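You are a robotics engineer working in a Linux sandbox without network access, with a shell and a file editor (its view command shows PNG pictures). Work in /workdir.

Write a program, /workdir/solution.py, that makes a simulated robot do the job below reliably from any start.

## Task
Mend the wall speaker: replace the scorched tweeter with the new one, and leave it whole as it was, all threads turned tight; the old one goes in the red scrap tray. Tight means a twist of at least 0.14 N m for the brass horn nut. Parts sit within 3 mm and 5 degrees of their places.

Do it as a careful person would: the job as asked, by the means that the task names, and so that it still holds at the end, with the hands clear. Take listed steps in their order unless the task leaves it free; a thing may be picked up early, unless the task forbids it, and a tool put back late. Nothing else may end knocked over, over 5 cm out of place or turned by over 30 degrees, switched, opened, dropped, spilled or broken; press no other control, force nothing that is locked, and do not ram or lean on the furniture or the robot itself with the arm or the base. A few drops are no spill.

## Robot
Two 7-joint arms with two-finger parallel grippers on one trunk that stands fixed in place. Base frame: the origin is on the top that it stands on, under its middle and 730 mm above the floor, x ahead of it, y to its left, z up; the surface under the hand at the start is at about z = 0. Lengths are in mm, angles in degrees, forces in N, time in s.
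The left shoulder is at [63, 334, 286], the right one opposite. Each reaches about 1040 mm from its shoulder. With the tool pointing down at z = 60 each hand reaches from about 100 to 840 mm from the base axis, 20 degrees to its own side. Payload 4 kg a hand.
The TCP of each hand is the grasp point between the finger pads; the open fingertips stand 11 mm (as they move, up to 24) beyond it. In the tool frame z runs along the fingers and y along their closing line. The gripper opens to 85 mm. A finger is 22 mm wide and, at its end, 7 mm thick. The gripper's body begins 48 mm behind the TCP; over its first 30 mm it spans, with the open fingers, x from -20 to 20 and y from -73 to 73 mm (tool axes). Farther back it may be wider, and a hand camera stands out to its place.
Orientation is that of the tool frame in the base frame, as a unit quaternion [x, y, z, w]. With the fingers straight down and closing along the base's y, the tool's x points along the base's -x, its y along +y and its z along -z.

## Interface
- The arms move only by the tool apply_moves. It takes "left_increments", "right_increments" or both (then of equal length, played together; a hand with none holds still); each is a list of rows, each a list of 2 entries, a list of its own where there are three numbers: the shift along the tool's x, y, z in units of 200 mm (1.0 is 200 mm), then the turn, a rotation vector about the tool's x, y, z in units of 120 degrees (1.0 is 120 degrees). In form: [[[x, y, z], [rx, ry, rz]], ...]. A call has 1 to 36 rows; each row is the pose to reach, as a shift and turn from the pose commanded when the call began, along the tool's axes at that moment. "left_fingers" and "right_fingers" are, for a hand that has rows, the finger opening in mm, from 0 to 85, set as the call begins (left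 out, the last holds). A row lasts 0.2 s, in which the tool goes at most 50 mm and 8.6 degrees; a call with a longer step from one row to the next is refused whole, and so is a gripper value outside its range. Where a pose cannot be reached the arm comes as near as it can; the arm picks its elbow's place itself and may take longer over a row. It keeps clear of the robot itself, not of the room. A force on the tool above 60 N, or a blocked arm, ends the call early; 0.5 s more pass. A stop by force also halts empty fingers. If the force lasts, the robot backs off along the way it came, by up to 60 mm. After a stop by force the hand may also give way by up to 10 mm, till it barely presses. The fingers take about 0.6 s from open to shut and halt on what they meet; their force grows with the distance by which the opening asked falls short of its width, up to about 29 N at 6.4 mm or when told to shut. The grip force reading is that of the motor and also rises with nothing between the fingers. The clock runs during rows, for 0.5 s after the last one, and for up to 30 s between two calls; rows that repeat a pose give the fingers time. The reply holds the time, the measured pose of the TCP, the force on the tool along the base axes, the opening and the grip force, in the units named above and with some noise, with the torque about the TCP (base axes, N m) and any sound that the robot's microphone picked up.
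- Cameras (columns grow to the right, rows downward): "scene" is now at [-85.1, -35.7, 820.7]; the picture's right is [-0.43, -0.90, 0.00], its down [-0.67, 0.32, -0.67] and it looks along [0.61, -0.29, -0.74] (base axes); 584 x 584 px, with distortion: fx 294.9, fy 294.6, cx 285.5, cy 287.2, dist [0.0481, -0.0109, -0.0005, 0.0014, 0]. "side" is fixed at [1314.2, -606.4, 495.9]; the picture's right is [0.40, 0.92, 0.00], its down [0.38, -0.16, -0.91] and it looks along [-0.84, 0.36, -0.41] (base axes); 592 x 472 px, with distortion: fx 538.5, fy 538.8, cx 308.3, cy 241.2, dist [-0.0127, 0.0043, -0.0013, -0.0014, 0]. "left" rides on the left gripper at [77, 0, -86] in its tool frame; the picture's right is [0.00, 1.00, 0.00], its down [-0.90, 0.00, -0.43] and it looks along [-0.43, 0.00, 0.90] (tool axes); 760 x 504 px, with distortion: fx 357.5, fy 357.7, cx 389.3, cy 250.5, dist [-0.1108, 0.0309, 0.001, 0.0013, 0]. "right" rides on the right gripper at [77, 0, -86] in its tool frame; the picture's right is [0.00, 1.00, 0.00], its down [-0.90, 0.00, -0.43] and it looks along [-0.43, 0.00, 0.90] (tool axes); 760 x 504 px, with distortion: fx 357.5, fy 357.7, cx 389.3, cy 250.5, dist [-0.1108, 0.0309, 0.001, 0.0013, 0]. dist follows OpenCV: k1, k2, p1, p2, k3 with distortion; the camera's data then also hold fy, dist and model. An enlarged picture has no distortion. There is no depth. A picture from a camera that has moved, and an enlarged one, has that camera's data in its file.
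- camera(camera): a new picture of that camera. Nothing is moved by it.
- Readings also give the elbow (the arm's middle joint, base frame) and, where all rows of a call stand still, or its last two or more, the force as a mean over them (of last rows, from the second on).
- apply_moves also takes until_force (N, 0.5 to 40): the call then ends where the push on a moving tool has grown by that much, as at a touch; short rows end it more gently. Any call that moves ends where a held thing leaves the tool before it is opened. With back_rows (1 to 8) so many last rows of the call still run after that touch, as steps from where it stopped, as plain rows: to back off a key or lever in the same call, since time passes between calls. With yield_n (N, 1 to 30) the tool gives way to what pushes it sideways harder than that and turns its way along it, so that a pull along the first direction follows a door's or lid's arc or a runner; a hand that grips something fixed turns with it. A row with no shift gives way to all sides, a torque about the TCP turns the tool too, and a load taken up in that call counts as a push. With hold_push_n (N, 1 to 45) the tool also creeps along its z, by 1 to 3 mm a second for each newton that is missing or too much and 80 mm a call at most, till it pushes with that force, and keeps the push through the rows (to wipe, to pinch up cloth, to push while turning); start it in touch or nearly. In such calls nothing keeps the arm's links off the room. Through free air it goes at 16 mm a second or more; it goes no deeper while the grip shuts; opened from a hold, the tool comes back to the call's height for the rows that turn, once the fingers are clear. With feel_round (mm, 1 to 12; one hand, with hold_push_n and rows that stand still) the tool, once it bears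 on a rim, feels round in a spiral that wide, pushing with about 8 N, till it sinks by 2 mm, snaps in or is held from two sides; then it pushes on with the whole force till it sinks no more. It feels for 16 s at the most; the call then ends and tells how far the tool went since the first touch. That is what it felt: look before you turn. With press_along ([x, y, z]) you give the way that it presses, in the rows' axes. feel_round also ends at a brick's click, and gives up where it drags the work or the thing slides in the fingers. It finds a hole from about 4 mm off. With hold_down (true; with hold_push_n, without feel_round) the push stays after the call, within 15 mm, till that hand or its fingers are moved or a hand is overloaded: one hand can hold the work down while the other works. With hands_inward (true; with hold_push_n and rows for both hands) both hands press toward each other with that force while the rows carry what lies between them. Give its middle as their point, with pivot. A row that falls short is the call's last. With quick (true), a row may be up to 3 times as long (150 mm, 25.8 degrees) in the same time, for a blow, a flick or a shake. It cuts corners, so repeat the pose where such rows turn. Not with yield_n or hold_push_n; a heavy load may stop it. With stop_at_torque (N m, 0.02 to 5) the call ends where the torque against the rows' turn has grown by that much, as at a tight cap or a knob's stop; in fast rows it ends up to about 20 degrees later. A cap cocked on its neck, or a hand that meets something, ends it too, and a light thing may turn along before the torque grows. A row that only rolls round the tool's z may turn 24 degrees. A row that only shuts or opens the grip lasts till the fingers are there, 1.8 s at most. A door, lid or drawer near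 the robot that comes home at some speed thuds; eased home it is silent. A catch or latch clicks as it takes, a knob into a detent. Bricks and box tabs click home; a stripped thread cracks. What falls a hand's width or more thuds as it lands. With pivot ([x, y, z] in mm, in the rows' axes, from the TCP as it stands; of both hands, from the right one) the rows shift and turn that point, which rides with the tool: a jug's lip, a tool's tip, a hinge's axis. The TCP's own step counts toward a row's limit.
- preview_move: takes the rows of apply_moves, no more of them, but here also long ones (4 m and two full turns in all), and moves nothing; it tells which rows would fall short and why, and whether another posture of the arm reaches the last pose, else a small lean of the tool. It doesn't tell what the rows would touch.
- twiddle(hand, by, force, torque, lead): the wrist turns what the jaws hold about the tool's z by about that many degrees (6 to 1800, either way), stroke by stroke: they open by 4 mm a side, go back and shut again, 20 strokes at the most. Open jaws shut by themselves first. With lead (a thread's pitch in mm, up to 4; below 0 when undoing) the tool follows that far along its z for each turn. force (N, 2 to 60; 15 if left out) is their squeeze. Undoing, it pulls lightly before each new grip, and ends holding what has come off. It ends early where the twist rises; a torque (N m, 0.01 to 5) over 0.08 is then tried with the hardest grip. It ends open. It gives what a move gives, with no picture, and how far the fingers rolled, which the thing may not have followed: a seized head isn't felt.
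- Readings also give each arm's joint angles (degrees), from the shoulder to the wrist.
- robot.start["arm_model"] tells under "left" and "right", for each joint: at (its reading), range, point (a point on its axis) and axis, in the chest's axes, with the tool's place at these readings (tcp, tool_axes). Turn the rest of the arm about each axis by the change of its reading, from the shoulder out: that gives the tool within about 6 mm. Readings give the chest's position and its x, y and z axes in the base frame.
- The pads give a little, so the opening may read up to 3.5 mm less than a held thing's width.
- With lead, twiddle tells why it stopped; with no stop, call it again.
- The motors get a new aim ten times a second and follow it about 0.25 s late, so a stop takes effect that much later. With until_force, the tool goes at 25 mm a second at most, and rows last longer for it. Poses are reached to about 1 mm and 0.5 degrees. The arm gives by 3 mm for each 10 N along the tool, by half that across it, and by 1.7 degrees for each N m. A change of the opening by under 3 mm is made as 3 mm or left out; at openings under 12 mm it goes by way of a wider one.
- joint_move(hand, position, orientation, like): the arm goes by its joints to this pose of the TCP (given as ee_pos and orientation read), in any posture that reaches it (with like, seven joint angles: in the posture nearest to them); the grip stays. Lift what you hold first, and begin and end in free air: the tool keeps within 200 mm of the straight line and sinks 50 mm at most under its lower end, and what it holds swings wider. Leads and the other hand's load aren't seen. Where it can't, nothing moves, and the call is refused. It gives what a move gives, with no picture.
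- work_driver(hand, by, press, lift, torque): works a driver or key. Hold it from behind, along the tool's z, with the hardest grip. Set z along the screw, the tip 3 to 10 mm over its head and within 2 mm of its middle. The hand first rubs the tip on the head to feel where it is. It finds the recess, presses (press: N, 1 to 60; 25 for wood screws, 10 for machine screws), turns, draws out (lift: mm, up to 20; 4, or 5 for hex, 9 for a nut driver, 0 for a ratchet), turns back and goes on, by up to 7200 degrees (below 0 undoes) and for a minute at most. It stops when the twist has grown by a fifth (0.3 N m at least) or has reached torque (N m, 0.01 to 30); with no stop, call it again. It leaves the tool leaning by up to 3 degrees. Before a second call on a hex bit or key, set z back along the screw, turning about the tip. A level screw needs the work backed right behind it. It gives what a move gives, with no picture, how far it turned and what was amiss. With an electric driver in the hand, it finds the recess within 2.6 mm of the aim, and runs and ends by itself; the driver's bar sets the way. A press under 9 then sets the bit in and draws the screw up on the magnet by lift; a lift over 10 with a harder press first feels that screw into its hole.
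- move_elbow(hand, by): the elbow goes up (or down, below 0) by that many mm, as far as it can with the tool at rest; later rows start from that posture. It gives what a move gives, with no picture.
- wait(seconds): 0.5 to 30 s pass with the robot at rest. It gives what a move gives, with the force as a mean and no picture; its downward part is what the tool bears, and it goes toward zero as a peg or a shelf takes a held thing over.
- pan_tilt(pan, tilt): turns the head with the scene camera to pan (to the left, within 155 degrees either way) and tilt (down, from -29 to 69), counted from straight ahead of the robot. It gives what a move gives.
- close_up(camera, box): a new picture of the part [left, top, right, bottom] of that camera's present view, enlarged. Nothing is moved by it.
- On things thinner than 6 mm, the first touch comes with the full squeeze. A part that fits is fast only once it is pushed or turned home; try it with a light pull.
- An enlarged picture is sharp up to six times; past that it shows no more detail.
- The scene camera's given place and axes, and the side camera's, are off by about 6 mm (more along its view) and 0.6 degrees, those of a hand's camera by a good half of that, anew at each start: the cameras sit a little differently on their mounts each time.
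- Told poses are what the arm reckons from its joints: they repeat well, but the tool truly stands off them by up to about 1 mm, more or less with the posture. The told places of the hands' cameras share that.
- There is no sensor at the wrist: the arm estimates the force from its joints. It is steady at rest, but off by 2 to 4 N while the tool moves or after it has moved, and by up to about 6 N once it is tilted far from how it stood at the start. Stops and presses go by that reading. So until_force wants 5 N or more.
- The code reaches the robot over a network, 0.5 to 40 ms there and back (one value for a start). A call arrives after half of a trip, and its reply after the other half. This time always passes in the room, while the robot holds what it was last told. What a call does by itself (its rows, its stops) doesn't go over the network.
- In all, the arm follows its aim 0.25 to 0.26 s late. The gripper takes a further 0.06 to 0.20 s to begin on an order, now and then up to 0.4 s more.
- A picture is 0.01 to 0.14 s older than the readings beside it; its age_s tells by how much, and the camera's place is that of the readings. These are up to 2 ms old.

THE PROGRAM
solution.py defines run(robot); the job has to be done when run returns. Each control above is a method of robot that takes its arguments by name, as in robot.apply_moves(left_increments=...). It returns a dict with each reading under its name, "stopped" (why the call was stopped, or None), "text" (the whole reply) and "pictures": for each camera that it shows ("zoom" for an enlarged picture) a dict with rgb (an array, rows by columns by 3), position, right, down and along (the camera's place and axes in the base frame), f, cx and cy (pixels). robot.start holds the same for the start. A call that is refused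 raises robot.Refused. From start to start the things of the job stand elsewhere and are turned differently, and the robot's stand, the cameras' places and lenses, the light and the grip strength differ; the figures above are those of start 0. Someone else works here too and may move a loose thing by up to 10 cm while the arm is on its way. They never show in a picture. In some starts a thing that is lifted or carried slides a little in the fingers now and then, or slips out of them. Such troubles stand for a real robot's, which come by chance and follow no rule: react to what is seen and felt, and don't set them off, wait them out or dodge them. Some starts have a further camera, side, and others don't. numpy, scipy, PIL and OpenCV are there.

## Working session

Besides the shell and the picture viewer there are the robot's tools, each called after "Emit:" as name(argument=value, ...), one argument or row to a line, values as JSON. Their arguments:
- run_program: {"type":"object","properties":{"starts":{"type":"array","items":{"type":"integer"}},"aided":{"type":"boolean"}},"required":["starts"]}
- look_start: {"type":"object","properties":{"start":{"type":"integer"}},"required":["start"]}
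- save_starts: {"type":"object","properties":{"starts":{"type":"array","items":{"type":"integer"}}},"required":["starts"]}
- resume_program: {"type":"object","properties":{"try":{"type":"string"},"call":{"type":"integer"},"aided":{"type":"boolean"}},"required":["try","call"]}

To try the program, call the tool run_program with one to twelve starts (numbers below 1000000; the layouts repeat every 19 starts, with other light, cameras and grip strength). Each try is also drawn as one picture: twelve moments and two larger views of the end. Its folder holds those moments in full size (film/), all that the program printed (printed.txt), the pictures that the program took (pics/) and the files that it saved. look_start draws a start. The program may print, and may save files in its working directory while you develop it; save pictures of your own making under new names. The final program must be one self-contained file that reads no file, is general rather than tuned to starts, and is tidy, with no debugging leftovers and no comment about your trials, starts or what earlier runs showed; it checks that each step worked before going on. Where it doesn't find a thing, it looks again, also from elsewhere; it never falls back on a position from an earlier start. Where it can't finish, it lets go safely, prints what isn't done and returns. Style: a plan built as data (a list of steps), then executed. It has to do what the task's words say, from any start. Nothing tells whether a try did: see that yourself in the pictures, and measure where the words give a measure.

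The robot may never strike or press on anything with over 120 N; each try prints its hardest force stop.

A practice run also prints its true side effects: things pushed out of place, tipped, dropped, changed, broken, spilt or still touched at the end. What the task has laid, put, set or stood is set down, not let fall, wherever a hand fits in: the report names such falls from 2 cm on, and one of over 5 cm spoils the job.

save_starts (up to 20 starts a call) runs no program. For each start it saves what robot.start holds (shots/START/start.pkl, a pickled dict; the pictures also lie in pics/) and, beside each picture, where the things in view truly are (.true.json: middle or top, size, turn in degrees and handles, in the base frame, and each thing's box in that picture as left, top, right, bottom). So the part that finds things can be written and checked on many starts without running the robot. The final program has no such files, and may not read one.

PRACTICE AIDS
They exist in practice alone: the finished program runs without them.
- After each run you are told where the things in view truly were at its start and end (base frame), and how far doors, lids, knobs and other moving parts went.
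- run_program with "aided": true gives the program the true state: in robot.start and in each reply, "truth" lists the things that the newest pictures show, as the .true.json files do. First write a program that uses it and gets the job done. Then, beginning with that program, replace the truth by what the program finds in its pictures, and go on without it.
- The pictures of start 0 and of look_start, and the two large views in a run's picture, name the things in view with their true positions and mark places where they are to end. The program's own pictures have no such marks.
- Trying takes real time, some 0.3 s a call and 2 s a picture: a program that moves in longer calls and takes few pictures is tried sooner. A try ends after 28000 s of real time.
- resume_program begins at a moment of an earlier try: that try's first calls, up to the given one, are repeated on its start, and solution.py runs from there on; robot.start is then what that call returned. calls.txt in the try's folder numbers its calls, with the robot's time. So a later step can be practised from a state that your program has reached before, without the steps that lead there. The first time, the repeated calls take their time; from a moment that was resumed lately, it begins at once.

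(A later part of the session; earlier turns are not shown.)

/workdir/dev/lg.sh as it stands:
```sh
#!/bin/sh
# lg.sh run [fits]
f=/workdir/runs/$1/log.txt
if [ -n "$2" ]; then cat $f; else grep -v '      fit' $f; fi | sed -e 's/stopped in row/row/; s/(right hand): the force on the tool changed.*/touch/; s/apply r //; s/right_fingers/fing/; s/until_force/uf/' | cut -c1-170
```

Emit:
run_program(
  starts=[164,165,166,167,168,169,170,171,172,173,174,175],
)

```text
start 164: the program ran to its end; ended at 744 s after 226 calls; force stops 0; side effects: none; picture: runs/047_start164/film.png
truly, at the start (base frame, mm): new tweeter middle [800.0, -575.0, 29.0], turned 91.0 degrees; tweeter spacer ring middle [615.0, -406.0, 88.0], turned 135.0 degrees; horn plate middle [615.0, -406.0, 90.0], turned 135.0 degrees; brass horn nut middle [649.0, -372.0, 110.0], turned 135.0 degrees; brass horn nut middle [581.0, -440.0, 110.0], turned 135.0 degrees; tweeter guard middle [615.0, -406.0, 98.0], turned 135.0 degrees; scorched tweeter middle [615.0, -406.0, 73.0], turned 135.0 degrees; horn scrap top [408.0, -271.0, 14.0], turned 135.0 degrees; speaker leaflet middle [466.0, -595.0, 173.0], turned 135.0 degrees; repair work board middle [581.0, -479.0, 20.0], turned 135.0 degrees; wall speaker middle [663.0, -454.0, 61.0], turned 135.0 degrees; red scrap tray middle [408.0, -271.0, 25.0], turned 135.0 degrees
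truly, at the end (base frame, mm): new tweeter middle [615.0, -405.0, 73.0], turned 1.0 degrees; tweeter spacer ring middle [614.0, -406.0, 88.0], turned 112.0 degrees; horn plate middle [552.0, -183.0, 30.0], turned 135.0 degrees; brass horn nut middle [699.0, -320.0, 22.0], turned 23.0 degrees; brass horn nut middle [495.0, -350.0, 22.0], turned 91.0 degrees; tweeter guard middle [467.0, -120.0, 47.0], turned 135.0 degrees; scorched tweeter middle [410.0, -269.0, 33.0], turned 137.0 degrees; horn scrap top [408.0, -271.0, 14.0], turned 135.0 degrees; wall speaker middle [662.0, -454.0, 61.0], turned 135.0 degrees; repair work board middle [581.0, -479.0, 20.0], turned 135.0 degrees; speaker leaflet middle [466.0, -595.0, 173.0], turned 135.0 degrees; red scrap tray middle [408.0, -271.0, 25.0], turned 135.0 degrees; clip microphone box middle [444.0, 484.0, 16.0], turned 49.0 degrees
The speaker is mended.
real s 524

start 165: the program ran to its end; ended at 818 s after 276 calls; force stops 0; side effects: none; picture: runs/047_start165/film.png
truly, at the start (base frame, mm): new tweeter middle [898.0, -559.0, 29.0], turned 179.0 degrees; tweeter spacer ring middle [615.0, -406.0, 88.0], turned 135.0 degrees; horn plate middle [615.0, -406.0, 90.0], turned 135.0 degrees; brass horn nut middle [649.0, -372.0, 110.0], turned 135.0 degrees; brass horn nut middle [581.0, -440.0, 110.0], turned 135.0 degrees; tweeter guard middle [615.0, -406.0, 98.0], turned 135.0 degrees; scorched tweeter middle [615.0, -406.0, 73.0], turned 135.0 degrees; horn scrap top [408.0, -271.0, 14.0], turned 135.0 degrees; speaker leaflet middle [466.0, -595.0, 173.0], turned 135.0 degrees; red scrap tray middle [408.0, -271.0, 25.0], turned 135.0 degrees; repair work board middle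 [581.0, -479.0, 20.0], turned 135.0 degrees
truly, at the end (base frame, mm): new tweeter middle [615.0, -406.0, 73.0], turned -143.0 degrees; tweeter spacer ring middle [615.0, -406.0, 88.0], turned 114.0 degrees; horn plate middle [552.0, -182.0, 30.0], turned 135.0 degrees; brass horn nut middle [699.0, -323.0, 22.0], turned 42.0 degrees; brass horn nut middle [495.0, -351.0, 22.0], turned 42.0 degrees; tweeter guard middle [467.0, -120.0, 47.0], turned 135.0 degrees; scorched tweeter middle [409.0, -270.0, 33.0], turned 135.0 degrees; horn scrap top [408.0, -271.0, 14.0], turned 135.0 degrees; wall speaker middle [663.0, -454.0, 61.0], turned 135.0 degrees; repair work board middle [581.0, -479.0, 20.0], turned 135.0 degrees; speaker leaflet middle [466.0, -595.0, 173.0], turned 135.0 degrees; red scrap tray middle [408.0, -271.0, 25.0], turned 135.0 degrees; clip microphone box middle [444.0, 484.0, 16.0], turned 49.0 degrees
fit part new tweeter: the part has slipped from the fingers
The speaker is mended.
real s 611

start 166: the program ran to its end; ended at 783 s after 257 calls; force stops 0; side effects: none; picture: runs/047_start166/film.png
truly, at the start (base frame, mm): new tweeter middle [887.0, -575.0, 29.0], turned 136.0 degrees; tweeter spacer ring middle [615.0, -406.0, 88.0], turned 135.0 degrees; horn plate middle [615.0, -406.0, 90.0], turned 135.0 degrees; brass horn nut middle [649.0, -372.0, 110.0], turned 135.0 degrees; brass horn nut middle [581.0, -440.0, 110.0], turned 135.0 degrees; tweeter guard middle [615.0, -406.0, 98.0], turned 135.0 degrees; scorched tweeter middle [615.0, -406.0, 73.0], turned 135.0 degrees; horn scrap top [408.0, -271.0, 14.0], turned 135.0 degrees; speaker leaflet middle [466.0, -595.0, 173.0], turned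 135.0 degrees; red scrap tray middle [408.0, -271.0, 25.0], turned 135.0 degrees
truly, at the end (base frame, mm): new tweeter middle [614.0, -406.0, 73.0], turned -179.0 degrees; tweeter spacer ring middle [615.0, -406.0, 88.0], turned 106.0 degrees; horn plate middle [552.0, -182.0, 30.0], turned 135.0 degrees; brass horn nut middle [699.0, -322.0, 22.0], turned 92.0 degrees; brass horn nut middle [496.0, -351.0, 22.0], turned 91.0 degrees; tweeter guard middle [468.0, -119.0, 47.0], turned 135.0 degrees; scorched tweeter middle [410.0, -270.0, 33.0], turned 135.0 degrees; horn scrap top [408.0, -271.0, 14.0], turned 135.0 degrees; wall speaker middle [663.0, -454.0, 61.0], turned 135.0 degrees; repair work board middle [581.0, -479.0, 20.0], turned 135.0 degrees; speaker leaflet middle [466.0, -595.0, 173.0], turned 135.0 degrees; red scrap tray middle [408.0, -271.0, 25.0], turned 135.0 degrees; clip microphone box middle [444.0, 484.0, 16.0], turned 49.0 degrees
scrap old tweeter: the part has slipped from the fingers
The speaker is mended.
real s 561

start 167: the simulator could not run this start; take another

start 168: the program ran to its end; ended at 732 s after 226 calls; force stops 0; side effects: none; picture: runs/047_start168/film.png
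truly, at the start (base frame, mm): new tweeter middle [786.0, -685.0, 29.0], turned 72.0 degrees; tweeter spacer ring middle [615.0, -406.0, 88.0], turned 135.0 degrees; horn plate middle [615.0, -406.0, 90.0], turned 135.0 degrees; brass horn nut middle [649.0, -372.0, 110.0], turned 135.0 degrees; brass horn nut middle [581.0, -440.0, 110.0], turned 135.0 degrees; tweeter guard middle [615.0, -406.0, 98.0], turned 135.0 degrees; scorched tweeter middle [615.0, -406.0, 73.0], turned 135.0 degrees; horn scrap top [408.0, -271.0, 14.0], turned 135.0 degrees; speaker leaflet middle [466.0, -595.0, 173.0], turned 135.0 degrees; repair work board middle [581.0, -479.0, 20.0], turned 135.0 degrees; red scrap tray middle [408.0, -271.0, 25.0], turned 135.0 degrees; wall speaker middle [663.0, -454.0, 61.0], turned 135.0 degrees
truly, at the end (base frame, mm): new tweeter middle [614.0, -406.0, 73.0], turned 132.0 degrees; tweeter spacer ring middle [614.0, -406.0, 88.0], turned 135.0 degrees; horn plate middle [553.0, -182.0, 30.0], turned 135.0 degrees; brass horn nut middle [698.0, -322.0, 22.0], turned 42.0 degrees; brass horn nut middle [495.0, -358.0, 22.0], turned 34.0 degrees; tweeter guard middle [468.0, -119.0, 47.0], turned 135.0 degrees; scorched tweeter middle [407.0, -271.0, 33.0], turned 131.0 degrees; horn scrap top [408.0, -271.0, 14.0], turned 135.0 degrees; wall speaker middle [662.0, -454.0, 61.0], turned 135.0 degrees; repair work board middle [581.0, -479.0, 20.0], turned 135.0 degrees; speaker leaflet middle [466.0, -595.0, 173.0], turned 135.0 degrees; red scrap tray middle [408.0, -271.0, 25.0], turned 135.0 degrees; clip microphone box middle [444.0, 484.0, 16.0], turned 49.0 degrees
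The speaker is mended.
real s 485

start 169: the program ran to its end; ended at 763 s after 244 calls; force stops 0; side effects: none; picture: runs/047_start169/film.png
truly, at the start (base frame, mm): new tweeter middle [912.0, -542.0, 29.0], turned 126.0 degrees; tweeter spacer ring middle [650.0, -442.0, 88.0], turned 135.0 degrees; horn plate middle [650.0, -442.0, 90.0], turned 135.0 degrees; brass horn nut middle [684.0, -408.0, 110.0], turned 135.0 degrees; brass horn nut middle [616.0, -476.0, 110.0], turned 135.0 degrees; tweeter guard middle [650.0, -442.0, 98.0], turned 135.0 degrees; scorched tweeter middle [650.0, -442.0, 73.0], turned 135.0 degrees; horn scrap top [443.0, -306.0, 14.0], turned 135.0 degrees; speaker leaflet middle [501.0, -630.0, 173.0], turned 135.0 degrees; repair work board middle [617.0, -515.0, 20.0], turned 135.0 degrees; red scrap tray middle [443.0, -306.0, 25.0], turned 135.0 degrees; wall speaker middle [698.0, -490.0, 61.0], turned 135.0 degrees
truly, at the end (base frame, mm): new tweeter middle [650.0, -442.0, 73.0], turned 171.0 degrees; tweeter spacer ring middle [650.0, -441.0, 88.0], turned 105.0 degrees; horn plate middle [588.0, -217.0, 30.0], turned 135.0 degrees; brass horn nut middle [734.0, -357.0, 22.0], turned 92.0 degrees; brass horn nut middle [531.0, -387.0, 22.0], turned 42.0 degrees; tweeter guard middle [503.0, -155.0, 47.0], turned 135.0 degrees; scorched tweeter middle [447.0, -302.0, 33.0], turned 135.0 degrees; horn scrap top [444.0, -306.0, 14.0], turned 135.0 degrees; wall speaker middle [698.0, -490.0, 61.0], turned 135.0 degrees; repair work board middle [617.0, -515.0, 20.0], turned 135.0 degrees; speaker leaflet middle [501.0, -630.0, 173.0], turned 135.0 degrees; red scrap tray middle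 [444.0, -306.0, 25.0], turned 135.0 degrees; clip microphone box middle [479.0, 448.0, 16.0], turned 49.0 degrees; direct box middle [409.0, 505.0, 18.0], turned 42.0 degrees
The speaker is mended.
real s 517

start 170: the program ran to its end; ended at 772 s after 253 calls; force stops 0; side effects: none; picture: runs/047_start170/film.png
truly, at the start (base frame, mm): new tweeter middle [823.0, -671.0, 29.0], turned 153.0 degrees; tweeter spacer ring middle [615.0, -406.0, 88.0], turned 135.0 degrees; horn plate middle [615.0, -406.0, 90.0], turned 135.0 degrees; brass horn nut middle [649.0, -372.0, 110.0], turned 135.0 degrees; brass horn nut middle [581.0, -440.0, 110.0], turned 135.0 degrees; tweeter guard middle [615.0, -406.0, 98.0], turned 135.0 degrees; scorched tweeter middle [615.0, -406.0, 73.0], turned 135.0 degrees; horn scrap top [408.0, -271.0, 14.0], turned 135.0 degrees; speaker leaflet middle [466.0, -595.0, 173.0], turned 135.0 degrees; red scrap tray middle [408.0, -271.0, 25.0], turned 135.0 degrees; repair work board middle [581.0, -479.0, 20.0], turned 135.0 degrees
truly, at the end (base frame, mm): new tweeter middle [614.0, -406.0, 73.0], turned -145.0 degrees; tweeter spacer ring middle [614.0, -406.0, 88.0], turned 106.0 degrees; horn plate middle [552.0, -182.0, 30.0], turned 135.0 degrees; brass horn nut middle [699.0, -321.0, 22.0], turned 43.0 degrees; brass horn nut middle [490.0, -356.0, 22.0], turned 15.0 degrees; tweeter guard middle [467.0, -119.0, 47.0], turned 135.0 degrees; scorched tweeter middle [410.0, -269.0, 33.0], turned 135.0 degrees; horn scrap top [408.0, -271.0, 14.0], turned 135.0 degrees; wall speaker middle [663.0, -454.0, 61.0], turned 135.0 degrees; repair work board middle [581.0, -479.0, 20.0],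 turned 135.0 degrees; speaker leaflet middle [466.0, -595.0, 173.0], turned 135.0 degrees; red scrap tray middle [408.0, -271.0, 25.0], turned 135.0 degrees; clip microphone box middle [444.0, 484.0, 16.0], turned 49.0 degrees
The speaker is mended.
real s 538

start 171: the program ran to its end; ended at 740 s after 229 calls; force stops 0; side effects: none; picture: runs/047_start171/film.png
truly, at the start (base frame, mm): new tweeter middle [800.0, -387.0, 29.0], turned 81.0 degrees; tweeter spacer ring middle [614.0, -407.0, 88.0], turned 135.0 degrees; horn plate middle [614.0, -407.0, 90.0], turned 135.0 degrees; brass horn nut middle [648.0, -373.0, 110.0], turned 135.0 degrees; brass horn nut middle [581.0, -441.0, 110.0], turned 135.0 degrees; tweeter guard middle [614.0, -407.0, 98.0], turned 135.0 degrees; scorched tweeter middle [614.0, -407.0, 73.0], turned 135.0 degrees; horn scrap top [408.0, -271.0, 14.0], turned 135.0 degrees; speaker leaflet middle [465.0, -595.0, 173.0], turned 135.0 degrees; red scrap tray middle [408.0, -271.0, 25.0], turned 135.0 degrees; repair work board middle [581.0, -479.0, 20.0], turned 135.0 degrees; wall speaker middle [663.0, -455.0, 61.0], turned 135.0 degrees
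truly, at the end (base frame, mm): new tweeter middle [614.0, -407.0, 73.0], turned 95.0 degrees; tweeter spacer ring middle [614.0, -406.0, 88.0], turned 164.0 degrees; horn plate middle [551.0, -183.0, 30.0], turned 135.0 degrees; brass horn nut middle [699.0, -322.0, 22.0], turned 93.0 degrees; brass horn nut middle [475.0, -377.0, 22.0], turned 42.0 degrees; tweeter guard middle [467.0, -120.0, 47.0], turned 135.0 degrees; scorched tweeter middle [407.0, -272.0, 33.0], turned 135.0 degrees; horn scrap top [408.0, -271.0, 14.0], turned 135.0 degrees; wall speaker middle [662.0, -454.0, 61.0], turned 135.0 degrees; repair work board middle [581.0, -479.0, 20.0], turned 135.0 degrees; speaker leaflet middle [465.0, -595.0, 173.0], turned 135.0 degrees; red scrap tray middle [408.0, -271.0, 25.0], turned 135.0 degrees; clip microphone box middle [444.0, 484.0, 16.0], turned 49.0 degrees
The speaker is mended.
real s 490

start 172: the program ran to its end; ended at 808 s after 249 calls; force stops 0; side effects: horn burnt was dropped, not set down; picture: runs/047_start172/film.png
truly, at the start (base frame, mm): new tweeter middle [898.0, -623.0, 29.0], turned -169.0 degrees; tweeter spacer ring middle [615.0, -406.0, 88.0], turned 135.0 degrees; horn plate middle [615.0, -406.0, 90.0], turned 135.0 degrees; brass horn nut middle [649.0, -372.0, 110.0], turned 135.0 degrees; brass horn nut middle [581.0, -440.0, 110.0], turned 135.0 degrees; tweeter guard middle [615.0, -406.0, 98.0], turned 135.0 degrees; scorched tweeter middle [615.0, -406.0, 73.0], turned 135.0 degrees; horn scrap top [408.0, -271.0, 14.0], turned 135.0 degrees; speaker leaflet middle [466.0, -595.0, 173.0], turned 135.0 degrees; repair work board middle [581.0, -479.0, 20.0], turned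 135.0 degrees; red scrap tray middle [408.0, -271.0, 25.0], turned 135.0 degrees; wall speaker middle [663.0, -454.0, 61.0], turned 135.0 degrees
truly, at the end (base frame, mm): new tweeter middle [898.0, -623.0, 29.0], turned -169.0 degrees; tweeter spacer ring middle [643.0, -266.0, 16.0], turned 157.0 degrees; horn plate middle [552.0, -184.0, 30.0], turned 137.0 degrees; brass horn nut middle [697.0, -324.0, 22.0], turned 94.0 degrees; brass horn nut middle [542.0, -304.0, 22.0], turned 93.0 degrees; tweeter guard middle [492.0, -86.0, 42.0], turned 150.0 degrees; scorched tweeter middle [484.0, -188.0, 34.0], turned 58.0 degrees; horn scrap top [170.0, -309.0, 11.0], turned 85.0 degrees; red scrap tray middle [169.0, -309.0, 22.0], turned 85.0 degrees; clip microphone box middle [444.0, 484.0, 16.0], turned 49.0 degrees
scrap old tweeter: the part has slipped from the fingers
scrap old tweeter: the part has slipped from the fingers
scrap old tweeter: it found no way there; nothing moved
scrap old tweeter: it found no way there; nothing moved
scrap old tweeter: it found no way there; nothing moved
Not done: scrap old tweeter; fit part new tweeter; fit part spacer ring
real s 568

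start 173: the program ran to its end; ended at 1782 s after 432 calls; force stops 0; side effects: horn driver on the floor; picture: runs/047_start173/film.png
truly, at the start (base frame, mm): new tweeter middle [910.0, -657.0, 29.0], turned 5.0 degrees; tweeter spacer ring middle [615.0, -406.0, 88.0], turned 135.0 degrees; horn plate middle [615.0, -406.0, 90.0], turned 135.0 degrees; brass horn nut middle [649.0, -372.0, 110.0], turned 135.0 degrees; brass horn nut middle [581.0, -440.0, 110.0], turned 135.0 degrees; tweeter guard middle [615.0, -406.0, 98.0], turned 135.0 degrees; scorched tweeter middle [615.0, -406.0, 73.0], turned 135.0 degrees; horn scrap top [408.0, -271.0, 14.0], turned 135.0 degrees; speaker leaflet middle [466.0, -595.0, 173.0], turned 135.0 degrees; red scrap tray middle [408.0, -271.0, 25.0], turned 135.0 degrees; repair work board middle [581.0, -479.0, 20.0], turned 135.0 degrees; wall speaker middle [663.0, -454.0, 61.0], turned 135.0 degrees
truly, at the end (base frame, mm): new tweeter middle [1382.0, -633.0, -705.0], turned 57.0 degrees; tweeter spacer ring middle [650.0, -265.0, 16.0], turned 135.0 degrees; horn plate middle [558.0, -183.0, 30.0], turned 135.0 degrees; brass horn nut middle [698.0, -323.0, 22.0], turned 92.0 degrees; brass horn nut middle [494.0, -351.0, 22.0], turned 92.0 degrees; tweeter guard middle [469.0, -121.0, 47.0], turned 135.0 degrees; scorched tweeter middle [411.0, -268.0, 33.0], turned 135.0 degrees; horn scrap top [408.0, -271.0, 14.0], turned 135.0 degrees; speaker leaflet middle [466.0, -595.0, 173.0], turned 135.0 degrees; repair work board middle [581.0, -479.0, 20.0], turned 135.0 degrees; wall speaker middle [662.0, -454.0, 61.0], turned 135.0 degrees; clip microphone box middle [444.0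, 484.0, 16.0], turned 49.0 degrees; red scrap tray middle [408.0, -271.0, 25.0], turned 135.0 degrees
fit part new tweeter: the part has slipped from the fingers
fit part new tweeter: the new tweeter is not to be seen
fit part new tweeter: the new tweeter is not to be seen
fit part new tweeter: the new tweeter is not to be seen
fit part new tweeter: the new tweeter is not to be seen
Not done: fit part new tweeter; fit part spacer ring
real s 1712

start 174: the program ran to its end; ended at 809 s after 260 calls; force stops 0; side effects: none; picture: runs/047_start174/film.png
truly, at the start (base frame, mm): new tweeter middle [765.0, -603.0, 29.0], turned 23.0 degrees; tweeter spacer ring middle [615.0, -406.0, 88.0], turned 135.0 degrees; horn plate middle [615.0, -406.0, 90.0], turned 135.0 degrees; brass horn nut middle [649.0, -372.0, 110.0], turned 135.0 degrees; brass horn nut middle [581.0, -440.0, 110.0], turned 135.0 degrees; tweeter guard middle [615.0, -406.0, 98.0], turned 135.0 degrees; scorched tweeter middle [615.0, -406.0, 73.0], turned 135.0 degrees; horn scrap top [408.0, -271.0, 14.0], turned 135.0 degrees; speaker leaflet middle [466.0, -595.0, 173.0], turned 135.0 degrees; repair work board middle [581.0, -479.0, 20.0], turned 135.0 degrees; wall speaker middle [663.0, -454.0, 61.0], turned 135.0 degrees; red scrap tray middle [408.0, -271.0, 25.0], turned 135.0 degrees
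truly, at the end (base frame, mm): new tweeter middle [614.0, -406.0, 73.0], turned -20.0 degrees; tweeter spacer ring middle [615.0, -406.0, 88.0], turned 127.0 degrees; horn plate middle [552.0, -183.0, 30.0], turned 135.0 degrees; brass horn nut middle [698.0, -322.0, 22.0], turned 21.0 degrees; brass horn nut middle [495.0, -356.0, 22.0], turned 23.0 degrees; tweeter guard middle [467.0, -120.0, 47.0], turned 135.0 degrees; scorched tweeter middle [407.0, -272.0, 33.0], turned 135.0 degrees; horn scrap top [408.0, -271.0, 14.0], turned 135.0 degrees; wall speaker middle [663.0, -454.0, 61.0], turned 135.0 degrees; repair work board middle [581.0, -479.0, 20.0], turned 135.0 degrees; speaker leaflet middle [466.0, -595.0, 173.0], turned 135.0 degrees; red scrap tray middle [408.0, -271.0, 25.0], turned 135.0 degrees; clip microphone box middle [444.0, 484.0, 16.0], turned 49.0 degrees
lay aside first nut: the part has slipped from the fingers
The speaker is mended.
real s 578

start 175: the program ran to its end; ended at 783 s after 247 calls; force stops 0; side effects: none; picture: runs/047_start175/film.png
truly, at the start (base frame, mm): new tweeter middle [879.0, -543.0, 29.0], turned 100.0 degrees; tweeter spacer ring middle [615.0, -406.0, 88.0], turned 135.0 degrees; horn plate middle [615.0, -406.0, 90.0], turned 135.0 degrees; brass horn nut middle [649.0, -372.0, 110.0], turned 135.0 degrees; brass horn nut middle [581.0, -440.0, 110.0], turned 135.0 degrees; tweeter guard middle [615.0, -406.0, 98.0], turned 135.0 degrees; scorched tweeter middle [615.0, -406.0, 73.0], turned 135.0 degrees; horn scrap top [408.0, -271.0, 14.0], turned 135.0 degrees; speaker leaflet middle [466.0, -595.0, 173.0], turned 135.0 degrees; repair work board middle [581.0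, -479.0, 20.0], turned 135.0 degrees; red scrap tray middle [408.0, -271.0, 25.0], turned 135.0 degrees; wall speaker middle [663.0, -454.0, 61.0], turned 135.0 degrees
truly, at the end (base frame, mm): new tweeter middle [615.0, -407.0, 73.0], turned 145.0 degrees; tweeter spacer ring middle [615.0, -406.0, 88.0], turned 135.0 degrees; horn plate middle [550.0, -182.0, 30.0], turned 135.0 degrees; brass horn nut middle [698.0, -322.0, 22.0], turned 93.0 degrees; brass horn nut middle [496.0, -349.0, 22.0], turned 92.0 degrees; tweeter guard middle [467.0, -119.0, 47.0], turned 135.0 degrees; scorched tweeter middle [406.0, -272.0, 33.0], turned 135.0 degrees; horn scrap top [408.0, -271.0, 14.0], turned 135.0 degrees; wall speaker middle [662.0, -454.0, 61.0], turned 135.0 degrees; repair work board middle [581.0, -479.0, 20.0], turned 135.0 degrees; speaker leaflet middle [466.0, -595.0, 173.0], turned 135.0 degrees; red scrap tray middle [408.0, -271.0, 25.0], turned 135.0 degrees; clip microphone box middle [444.0, 484.0, 16.0], turned 49.0 degrees
The speaker is mended.
real s 535
```

```bash
cd /workdir; sh dev/lg.sh 047_start172 | awk '/=== step 7/{p=1} p' | head -150
```

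```text
=== step 7 call 162
> scrap old tweeter
> approach old tweeter
> best_grasp old tweeter
      pinch 0 [0.0 0.0 92.0 y-90.0 t0.0 0.0] 67 cpu 0.0
  c163 t658 [77.7 -118.0 120.0 y-60.3 t0.6 -0.2] o65.1 F [0.0, -0.8, -0.7] q3 -18 q5 14 q7 59   
  c164 t660 [0.4 0.3 192.3 y-89.6 t0.0 0.3] o67.9 F [-0.6, 1.8, -0.4] q3 -11 q5 8 q7 47 {'fing': 67.0}  
  c165 PIC 37 zoom 1.0
  c166 t662 [0.1 0.1 123.8 y-90.0 t-0.1 -0.0] o67.9 F [-2.1, -0.7, 1.3] q3 -11 q5 8 q7 46   
  c167 PIC 38 zoom 1.0
  c168 t663 [-0.2 0.1 122.4 y-90.0 t-0.1 -0.0] o67.9 F [-2.4, -0.5, 1.5] q3 -11 q5 8 q7 46   
  c169 t666 [0.1 0.4 92.0 y-90.0 t-0.1 -0.0] o67.9 F [-0.4, -0.4, 1.1] q3 -10 q5 9 q7 46 {'uf': 6}  
  c170 PIC 39 zoom 1.0
> close_on old tweeter
  c171 t668 [0.2 0.3 92.3 y-90.0 t-0.1 -0.0] o51.4 F [-1.3, -0.5, -2.2] q3 -10 q5 9 q7 46 {'fing': 0.0}  
  c172 PIC 40 zoom 1.7
     grip [ 0.33 -0.52 38.14] lean 0.1 seen [-0.12 -0.45 38.83]
  c173 t672 [0.0 -0.2 116.2 y-90.0 t-0.1 -0.0] o51.4 F [-1.2, -1.0, -3.5] q3 -10 q5 9 q7 46 {'uf': 25}  
  c174 t672 [-0.4 -0.6 129.6 y-90.0 t-0.1 -0.0] o51.4 F [-1.4, -0.8, -4.6] q3 -11 q5 8 q7 46   
  c175 t675 [182.2 41.7 140.1 y-90.0 t0.0 0.3] o13.3 F [0.4, -0.8, 0.1] q3 -13 q5 7 q7 34  STOP row 11 (right hand): the held thing left the tool; the commanded pose is n
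!  scrap Trouble('the part has slipped from the fingers')
> recover old tweeter
  c176 t676 wait r [182.2 41.7 140.1 y-90.0 t-0.0 0.1] o0.0 F [-0.4, -0.7, -1.0] q3 -13 q5 7 q7 34 {'seconds': 1}  
> let_go
  c177 t678 [182.2 41.7 140.1 y-90.0 t-0.0 0.1] o14.0 F [-0.4, -0.7, -1.0] q3 -13 q5 7 q7 34 {'fing': 14.0}  
  c178 t679 [182.6 41.6 170.1 y-90.0 t-0.0 0.1] o14.0 F [-1.3, -0.4, -1.8] q3 -13 q5 6 q7 35   
  c179 t681 [182.5 41.6 215.7 y-90.0 t-0.0 0.1] o14.0 F [-1.8, -1.9, 0.1] q3 -14 q5 5 q7 36   
  c180 t683 [0.5 0.5 290.2 y-90.0 t0.0 0.3] o85.0 F [-0.4, 0.6, -0.4] q3 -10 q5 6 q7 48 {'fing': 85.0}  
  c181 PIC 41 zoom 1.0
=== step 7 call 181
> scrap old tweeter
> approach old tweeter
> search old tweeter
  c182 t685 [113.7 41.9 250.8 y-90.0 t0.0 0.3] o85.0 F [-0.4, -0.2, -0.1] q3 -12 q5 5 q7 43 {'fing': 85.0}  
  c183 PIC 42 zoom 1.0
  c184 t686 [253.2 42.0 250.5 y-90.0 t0.0 0.3] o85.0 F [-0.6, -1.4, -1.2] q3 -17 q5 3 q7 29 {'fing': 85.0}  
  c185 PIC 43 zoom 1.0
  c186 t701 [76.5 32.1 163.9 y-90.0 t0.0 0.3] o85.0 F [-1.5, 1.0, 0.4] q3 -11 q5 7 q7 44 {'fing': 85.0}  
  c187 PIC 44 zoom 2.3
  c188 t703 [216.8 32.4 163.6 y-89.9 t0.0 0.3] o85.0 F [-0.1, -1.7, -1.4] q3 -13 q5 6 q7 30 {'fing': 85.0}  
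  c189 PIC 45 zoom 2.3
      found [146.9 31.5 29.0 y-30.6 t0.0 0.0] tilt 0 low 10.0 cpu 25.4
> best_grasp old tweeter
      pinch 0 [146.9 31.5 48.0 y-90.0 t0.0 0.0] 76 cpu 0.2
  c190 t718 [147.1 31.8 148.1 y-90.0 t0.0 0.3] o75.9 F [-0.2, 0.4, -0.5] q3 -12 q5 7 q7 37 {'fing': 76.0}  
  c191 PIC 46 zoom 1.0
  c192 t720 [147.5 31.3 80.7 y-90.0 t0.0 0.3] o75.9 F [-1.7, -0.6, 0.8] q3 -10 q5 9 q7 35   
  c193 PIC 47 zoom 1.0
  c194 t721 [147.2 31.3 78.5 y-90.0 t0.0 0.3] o75.9 F [0.0, -1.5, 0.5] q3 -10 q5 9 q7 35   
  c195 t724 [147.8 31.1 48.2 y-89.9 t0.0 0.3] o75.9 F [-1.2, -0.7, -0.6] q3 -9 q5 10 q7 34 {'uf': 6}  
  c196 PIC 48 zoom 1.0
> close_on old tweeter
  c197 t730 [147.2 30.9 49.0 y-90.0 t0.1 0.1] o53.9 F [-2.8, 0.4, 1.6] q3 -9 q5 10 q7 34 {'fing': 0.0}  
  c198 PIC 49 zoom 1.7
     grip [-0.44  0.73 38.82] lean 0.3 seen [-2.    1.06 40.76]
  c199 t734 [146.4 30.4 60.2 y-90.0 t0.1 0.3] o53.9 F [1.4, -0.9, -3.3] q3 -9 q5 10 q7 35 {'uf': 25}  
  c200 t736 [147.0 31.3 99.4 y-90.0 t0.1 0.3] o53.9 F [-0.7, -0.3, -2.9] q3 -11 q5 9 q7 36   
  c201 t738 [221.2 49.3 142.5 y-90.0 t0.1 0.6] o53.9 F [-0.1, -0.6, -4.3] q3 -13 q5 7 q7 30   
  c202 PIC 50 zoom 1.0
  c203 t742 [180.8 -69.7 329.1 y-90.1 t0.1 0.0] o53.9 F [-1.8, -1.3, -4.1] q3 -14 q5 6 q7 28   
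  c204 PIC 51 zoom 1.0
  c205 t745 [180.8 -69.8 339.2 y-90.0 t0.1 0.0] o53.9 F [0.2, 1.1, -4.9] q3 -14 q5 5 q7 28   
  c206 t750 [325.9 345.2 339.8 y-90.2 t0.2 0.3] o0.0 F [-0.8, -0.7, -0.8] q3 13 q5 6 q7 73   the right upper arm leant on something, up to 25 N heard: thud, thud
!  scrap Trouble('the part has slipped from the fingers')
> recover old tweeter
  c207 t751 wait r [325.8 344.9 339.9 y-90.2 t0.2 0.3] o0.0 F [-0.9, -0.8, -0.8] q3 13 q5 6 q7 73 {'seconds': 1}  
> let_go
  c208 t752 [325.8 344.9 339.9 y-90.2 t0.2 0.3] o14.0 F [-0.8, -0.8, -0.8] q3 13 q5 6 q7 73 {'fing': 14.0}  
  c209 t754 [325.2 345.0 369.7 y-90.2 t0.2 0.3] o14.0 F [0.0, 0.6, -2.2] q3 13 q5 6 q7 73   
  c210 t755 [325.9 345.4 414.6 y-90.2 t0.2 0.3] o14.0 F [-0.8, 0.1, -0.5] q3 12 q5 6 q7 73   
  c211 t759 [0.6 -1.7 290.2 y-90.0 t0.2 0.2] o85.0 F [-2.1, -0.6, -1.4] q3 2 q5 -1 q7 53 {'fing': 85.0}  
  c212 PIC 52 zoom 1.0
=== step 7 call 212
> scrap old tweeter
> approach old tweeter
> search old tweeter
  c213 t761 [1.2 -0.9 371.0 y-90.0 t0.0 0.3] o85.0 F [-2.2, -2.1, 0.5] q3 2 q5 -1 q7 53   
  c214 t765 joint r [308.9 344.0 370.0 y178.0 t10.1 -0.0] o85.0 F [1.7, -0.2, 1.4] q3 1 q5 0 q7 -1   
  c215 t766 [309.0 343.8 305.4 y178.1 t10.0 0.1] o85.0 F [-0.1, -3.5, -0.7] q3 1 q5 1 q7 -1 {'fing': 85.0}  
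  c216 PIC 53 zoom 1.0
  REFUSED joint_move it found no way there; nothing moved
  c216 t766 joint r [309.0 343.7 305.3 y178.1 t10.0 0.1] o85.0 F [-0.1, -3.5, -0.7] q3 1 q5 1 q7 -1   
  c217 t768 joint r [351.4 344.1 307.9 y176.3 t0.2 0.1] o85.0 F [-2.0, -1.9, -1.2] q3 1 q5 0 q7 -1   
  REFUSED joint_move it found no way there; nothing moved
  c217 t768 joint r [351.4 344.1 307.9 y176.3 t0.2 0.1] o85.0 F [-2.0, -1.9, -1.2] q3 1 q5 0 q7 -1   
!  search Refused('it found no way there; nothing moved')
!  approach Refused('it found no way there; nothing moved')
!  scrap Refused('it found no way there; nothing moved')
> recover old tweeter
  c218 t769 wait r [351.4 344.1 307.8 y176.3 t0.0 0.1] o85.0 F [-2.0, -1.8, -1.2] q3 1 q5 0 q7 -1 {'seconds': 1}  
> let_go
  c219 t771 [352.1 343.8 338.1 y176.3 t0.2 0.1] o85.0 F [-1.2, -2.0, -0.5] q3 0 q5 0 q7 -1   
  c220 t772 [351.7 344.9 382.0 y176.3 t0.0 0.1] o85.0 F [-1.7, -0.7, 2.1] q3 1 q5 0 q7 -1   
  c221 t776 joint r [0.3 -0.7 289.5 y-90.0 t-0.2 0.2] o85.0 F [-1.1, -0.9, 1.3] q3 0 q5 0 q7 52   
  c222 t777 [-0.0 -0.4 290.2 y-90.1 t-0.0 0.1] o85.0 F [-0.9, -0.5, 1.4] q3 0 q5 0 q7 52 {'fing': 85.0}  
  c223 PIC 54 zoom 1.0
=== step 7 call 223
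> scrap old tweeter
> approach old tweeter
> search old tweeter
  c224 t779 [0.0 -0.1 370.4 y-90.1 t0.0 0.3] o85.0 F [0.0, -1.3, -1.1] q3 0 q5 0 q7 52   
  c225 t783 joint r [308.5 343.6 369.7 y177.9 t10.0 0.0] o85.0 F [0.1, -1.7, -0.3] q3 1 q5 0 q7 0   
  c226 t784 [308.7 343.6 305.4 y177.9 t10.0 0.0] o85.0 F [0.2, -0.6, -0.5] q3 1 q5 0 q7 -1 {'fing': 85.0}  
  c227 PIC 55 zoom 1.0
  REFUSED joint_move it found no way there; nothing moved
  c227 t784 joint r [308.7 343.6 305.4 y177.9 t10.0 0.0] o85.0 F [0.2, -0.6, -0.5] q3 1 q5 0 q7 -1   
  c228 t786 joint r [352.2 344.5 308.0 y176.5 t0.2 0.3] o85.0 F [0.2, 0.6, -0.6] q3 1 q5 0 q7 -1   
  REFUSED joint_move it found no way there; nothing moved
  c228 t786 joint r [352.2 344.5 308.0 y176.5 t0.2 0.3] o85.0 F [0.2, 0.6, -0.6] q3 1 q5 0 q7 -1   
!  search Refused('it found no way there; nothing moved')
!  approach Refused('it found no way there; nothing moved')
!  scrap Refused('it found no way there; nothing moved')
> recover old tweeter
  c229 t787 wait r [352.1 344.5 307.8 y176.5 t0.1 0.2] o85.0 F [0.2, 0.6, -0.7] q3 1 q5 0 q7 -1 {'seconds': 1}  
> let_go
  c230 t788 [351.9 344.3 337.9 y176.5 t0.2 0.2] o85.0 F [-0.7, -0.6, -0.1] q3 1 q5 0 q7 -1   
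  c231 t790 [352.3 344.5 382.3 y176.5 t0.1 0.2] o85.0 F [0.4, 1.2, -0.2] q3 1 q5 0 q7 -1   
  c232 t794 joint r [0.5 -0.0 290.2 y-90.0 t-0.1 0.2] o85.0 F [-1.9, -0.4, 0.3] q3 -1 q5 1 q7 52   
  c233 t795 [0.6 0.1 290.2 y-90.1 t0.0 0.3] o85.0 F [-1.9, -0.5, 0.3] q3 -1 q5 0 q7 52 {'fing': 85.0}  
  c234 PIC 56 zoom 1.0
=== step 7 call 234
> scrap old tweeter
> approach old tweeter
> search old tweeter
  c235 t796 [0.1 0.3 370.3 y-90.1 t0.1 0.0] o85.0 F [-0.5, -1.4, 0.2] q3 -1 q5 0 q7 52   
  c236 t800 joint r [308.7 344.2 369.7 y177.9 t10.2 -0.1] o85.0 F [0.8, -1.5, -0.4] q3 1 q5 0 q7 0   
  c237 t802 [308.5 343.4 305.4 y178.1 t10.2 0.1] o85.0 F [-1.4, -1.3, -0.6] q3 1 q5 0 q7 -1 {'fing': 85.0}  
  c238 PIC 57 zoom 1.0
  REFUSED joint_move it found no way there; nothing moved
  c238 t802 joint r [308.6 343.3 305.5 y178.1 t10.2 0.1] o85.0 F [-1.4, -1.3, -0.6] q3 1 q5 0 q7 -1   
  c239 t803 joint r [352.0 345.0 307.6 y176.3 t0.2 -0.1] o85.0 F [1.6, -0.2, 1.9] q3 1 q5 0 q7 0   
  REFUSED joint_move it found no way there; nothing moved
  c239 t803 joint r [352.0 345.0 307.6 y176.3 t0.2 -0.1] o85.0 F [1.6, -0.2, 1.9] q3 1 q5 0 q7 0   
!  search Refused('it found no way there; nothing moved')
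!  approach Refused('it found no way there; nothing moved')
!  scrap Refused('it found no way there; nothing moved')
  c240 t805 wait r [351.5 344.8 307.5 y176.3 t0.1 -0.0] o85.0 F [1.6, -0.9, 0.5] q3 1 q5 0 q7 0 {'seconds': 1}  
> let_go
  c241 t806 [351.9 344.5 338.5 y176.3 t0.2 -0.1] o85.0 F [0.1, -1.3, -0.5] q3 1 q5 0 q7 -1   
  c242 t808 [351.4 344.3 382.7 y176.3 t0.1 -0.0] o85.0 F [-0.5, -1.2, -1.2] q3 1 q5 0 q7 -1   
  c243 t808 [351.4 344.3 382.7 y176.3 t0.1 -0.0] o85.0 F [-0.5, -1.3, -1.2] q3 1 q5 0 q7 -1   
```

View /workdir/runs/047_start172/film.png

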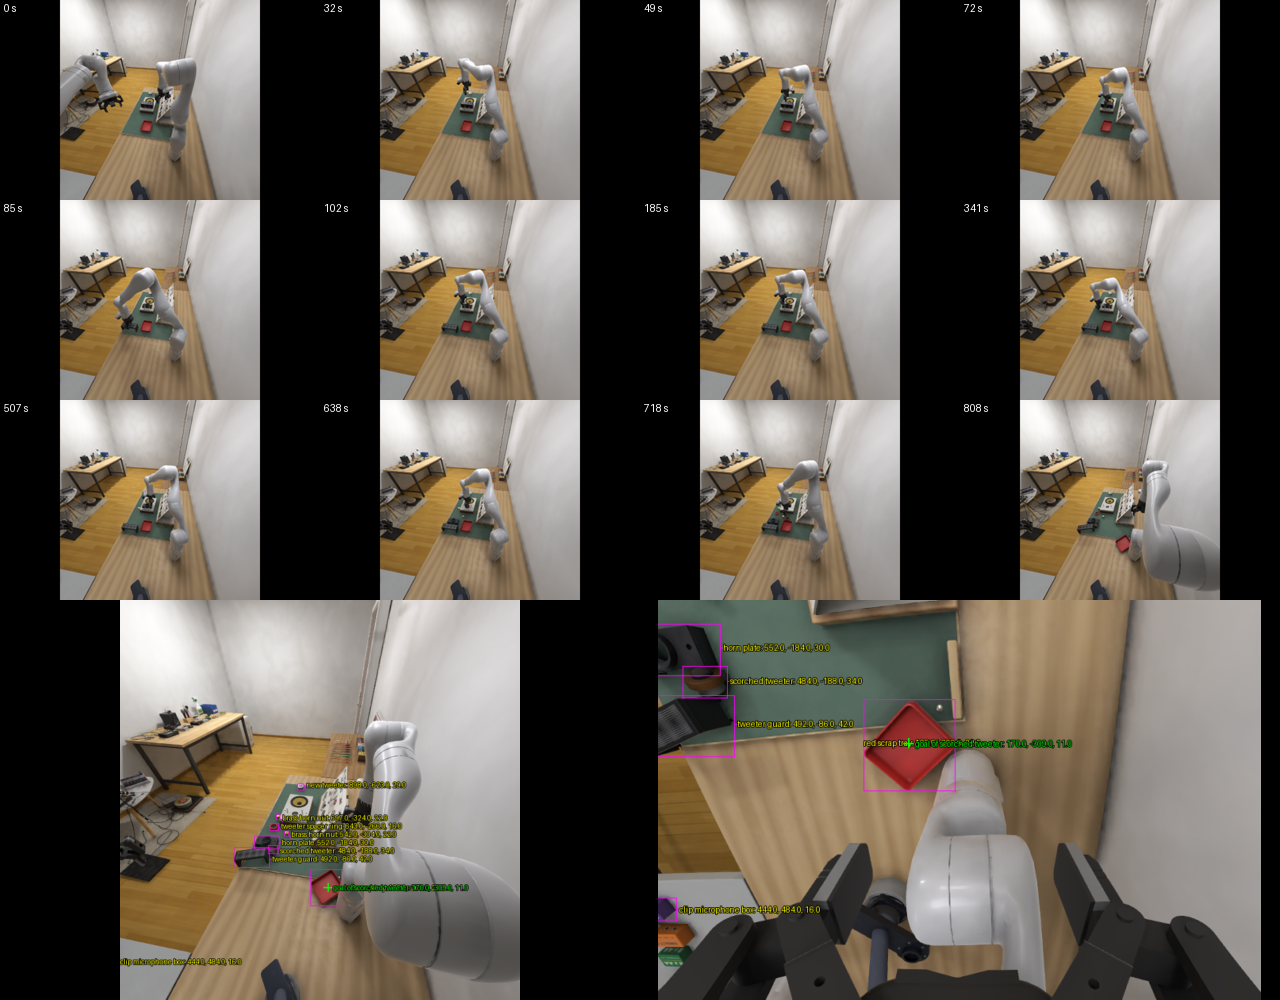

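```bash
cd /workdir; python dev/ov.py 047_start172 45,47,49,50 x; sh dev/lg.sh 047_start172 f | awk '/c196 PIC/{p=1} p' | head -40
```

```text
  c196 PIC 48 zoom 1.0
      fit old tweeter p48 [147.5 30.8 10.0 y0.0 t0.0 0.0] d [ 0.14 -0.41  0.  ] [0. 0. 0.] sup 0.66 102 free 110001
> close_on old tweeter
  c197 t730 [147.2 30.9 49.0 y-90.0 t0.1 0.1] o53.9 F [-2.8, 0.4, 1.6] q3 -9 q5 10 q7 34 {'fing': 0.0}  
  c198 PIC 49 zoom 1.7
      fit old tweeter p49 [146.6 31.1 10.0 y0.0 t-0.0 -0.0] d [-0.48  0.2   0.  ] [-0. -0.  0.] sup 0.59 85 free 110001
      fit old tweeter p49 [146.4 32.6 8.1 y0.0 t-0.0 0.9] d [-0.22  1.51 -1.9 ] [0.89 0.   0.  ] sup 0.78 113 free 111011
      fit old tweeter p49 [146.4 32.5 8.1 y0.0 t-0.0 0.9] d [-0.22  1.49  5.12] [0.87 0.   0.  ] sup 0.78 113 free 111011
      fit old tweeter p49 [147.1 33.5 8.5 y0.0 t-0.0 11.1] d [ 0.44  2.48 12.52] [11.1   0.03  0.  ] sup 0.25 32 free 111011
      fit old tweeter p49 [146.3 32.5 8.1 y0.0 t-0.3 0.9] d [-0.34  7.83 -0.84] [12.85  0.28 -0.  ] sup 0.78 113 free 111011
      fit old tweeter p49 [146.3 32.6 8.1 y0.0 t-0.3 0.9] d [-0.35  6.45  5.97] [12.91  0.29  0.  ] sup 0.78 114 free 111011
      fit old tweeter p49 [150.0 33.6 7.4 y0.2 t6.3 10.0] d [ 3.32  6.1  12.37] [22.02 -6.3  -0.  ] sup 0.19 25 free 111011
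      fit old tweeter p49 [146.3 32.6 8.1 y-0.0 t-0.2 0.9] d [-0.32 -4.89 -1.67] [-11.09   0.21   0.  ] sup 0.77 112 free 111011
      fit old tweeter p49 [146.3 32.5 8.1 y-0.0 t-0.3 0.9] d [-0.31 -3.48  5.25] [-11.14   0.22   0.  ] sup 0.78 113 free 111011
      fit old tweeter p49 [146.5 36.7 9.2 y-0.0 t-0.0 16.4] d [-0.13  2.23 12.33] [4.44 0.01 0.  ] sup 0.28 36 free 111011
      fit old tweeter p49 [147.1 15.8 15.1 y0.6 t0.8 -30.1] d [ 0.42 -1.39  0.82] [-0.14 -0.86 -0.  ] sup 0.23 30 free 111011
      fit old tweeter p49 [146.3 32.6 8.1 y0.1 t-0.3 0.9] d [-0.38 13.16  9.18] [30.88  0.38 -0.  ] sup 0.78 113 free 111011
      fit old tweeter p49 [146.3 32.5 8.1 y0.1 t-0.3 0.9] d [-0.37  9.61 15.25] [30.85  0.39 -0.  ] sup 0.78 113 free 111011
      fit old tweeter p49 [146.3 32.3 8.3 y-0.0 t-0.3 0.6] d [ -0.29 -14.22   1.59] [-29.38   0.25   0.  ] sup 0.79 114 free 111011
      fit old tweeter p49 [146.5 28.3 12.7 y-0.1 t-0.0 5.7] d [ -0.12 -11.99  13.42] [-24.3   -0.08   0.  ] sup 0.27 32 free 111011
      fit old tweeter p49 [146.5 28.3 12.6 y-0.1 t-0.0 5.7] d [-0.14 -8.49 19.46] [-24.3   -0.09   0.  ] sup 0.27 32 free 111011
     grip [-0.44  0.73 38.82] lean 0.3 seen [-2.    1.06 40.76]
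  c199 t734 [146.4 30.4 60.2 y-90.0 t0.1 0.3] o53.9 F [1.4, -0.9, -3.3] q3 -9 q5 10 q7 35 {'uf': 25}  
  c200 t736 [147.0 31.3 99.4 y-90.0 t0.1 0.3] o53.9 F [-0.7, -0.3, -2.9] q3 -11 q5 9 q7 36   
  c201 t738 [221.2 49.3 142.5 y-90.0 t0.1 0.6] o53.9 F [-0.1, -0.6, -4.3] q3 -13 q5 7 q7 30   
  c202 PIC 50 zoom 1.0
      fit tray p50 [218.4 49.4 10.0 y0.7 t0.0 0.0] d [-1.7  -0.02  0.  ] [0.   0.   0.74] sup 0.03 1 free 110001
      fit tray p50 [439.7 128.2 10.0 y-28.2 t0.0 0.0] d [-9.18 -1.92  0.  ] [ 0.    0.   17.07] sup 0.03 1 free 110001
      fit tray p50 [319.2 93.1 10.0 y0.2 t0.0 0.0] d [-2.51  6.2   0.  ] [ 0.    0.   -2.54] sup 0.04 1 free 110001
      fit tray p50 [367.1 102.6 10.0 y16.3 t0.0 0.0] d [-0.54  5.7   0.  ] [0.   0.   1.59] sup 0.00 0 free 110001
      fit tray p50 [250.5 208.3 10.0 y-114.8 t0.0 0.0] d [11.63 -9.82  0.  ] [0.   0.   8.48] sup 0.07 3 free 110001
      fit tray p50 [260.0 214.0 10.0 y-57.8 t0.0 0.0] d [ -9.6  -12.28   0.  ] [ 0.    0.   -0.56] sup 0.03 1 free 110001
      fit tray p50 [280.1 227.1 10.0 y0.1 t0.0 0.0] d [-13.32  10.95  -0.  ] [ 0.    0.   57.38] sup 0.00 0 free 110001
  c203 t742 [180.8 -69.7 329.1 y-90.1 t0.1 0.0] o53.9 F [-1.8, -1.3, -4.1] q3 -14 q5 6 q7 28   
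  c204 PIC 51 zoom 1.0
      fit tray p51 [323.6 47.6 10.0 y17.7 t0.0 0.0] d [1.06 1.1  0.  ] [ 0.    0.   -9.04] sup 0.00 0 free 110001
      fit tray p51 [323.7 345.5 10.0 y-100.3 t0.0 0.0] d [ 3.02 11.93  0.  ] [  0.     0.   -19.05] sup 0.60 32 free 110001
      fit tray p51 [580.4 212.9 10.0 y-122.3 t0.0 0.0] d [-0.85 -0.13  0.  ] [ 0.    0.   12.95] sup 0.18 11 free 110001
      fit tray p51 [596.0 212.6 10.0 y-33.2 t0.0 0.0] d [-0.05  0.63  0.  ] [ 0.    0.   12.05] sup 0.18 12 free 110001
      fit tray p51 [693.5 137.6 10.0 y-85.2 t0.0 0.0] d [ 3.69 17.09  0.  ] [  0.     0.   -39.97] sup 0.28 13 free 110001
```

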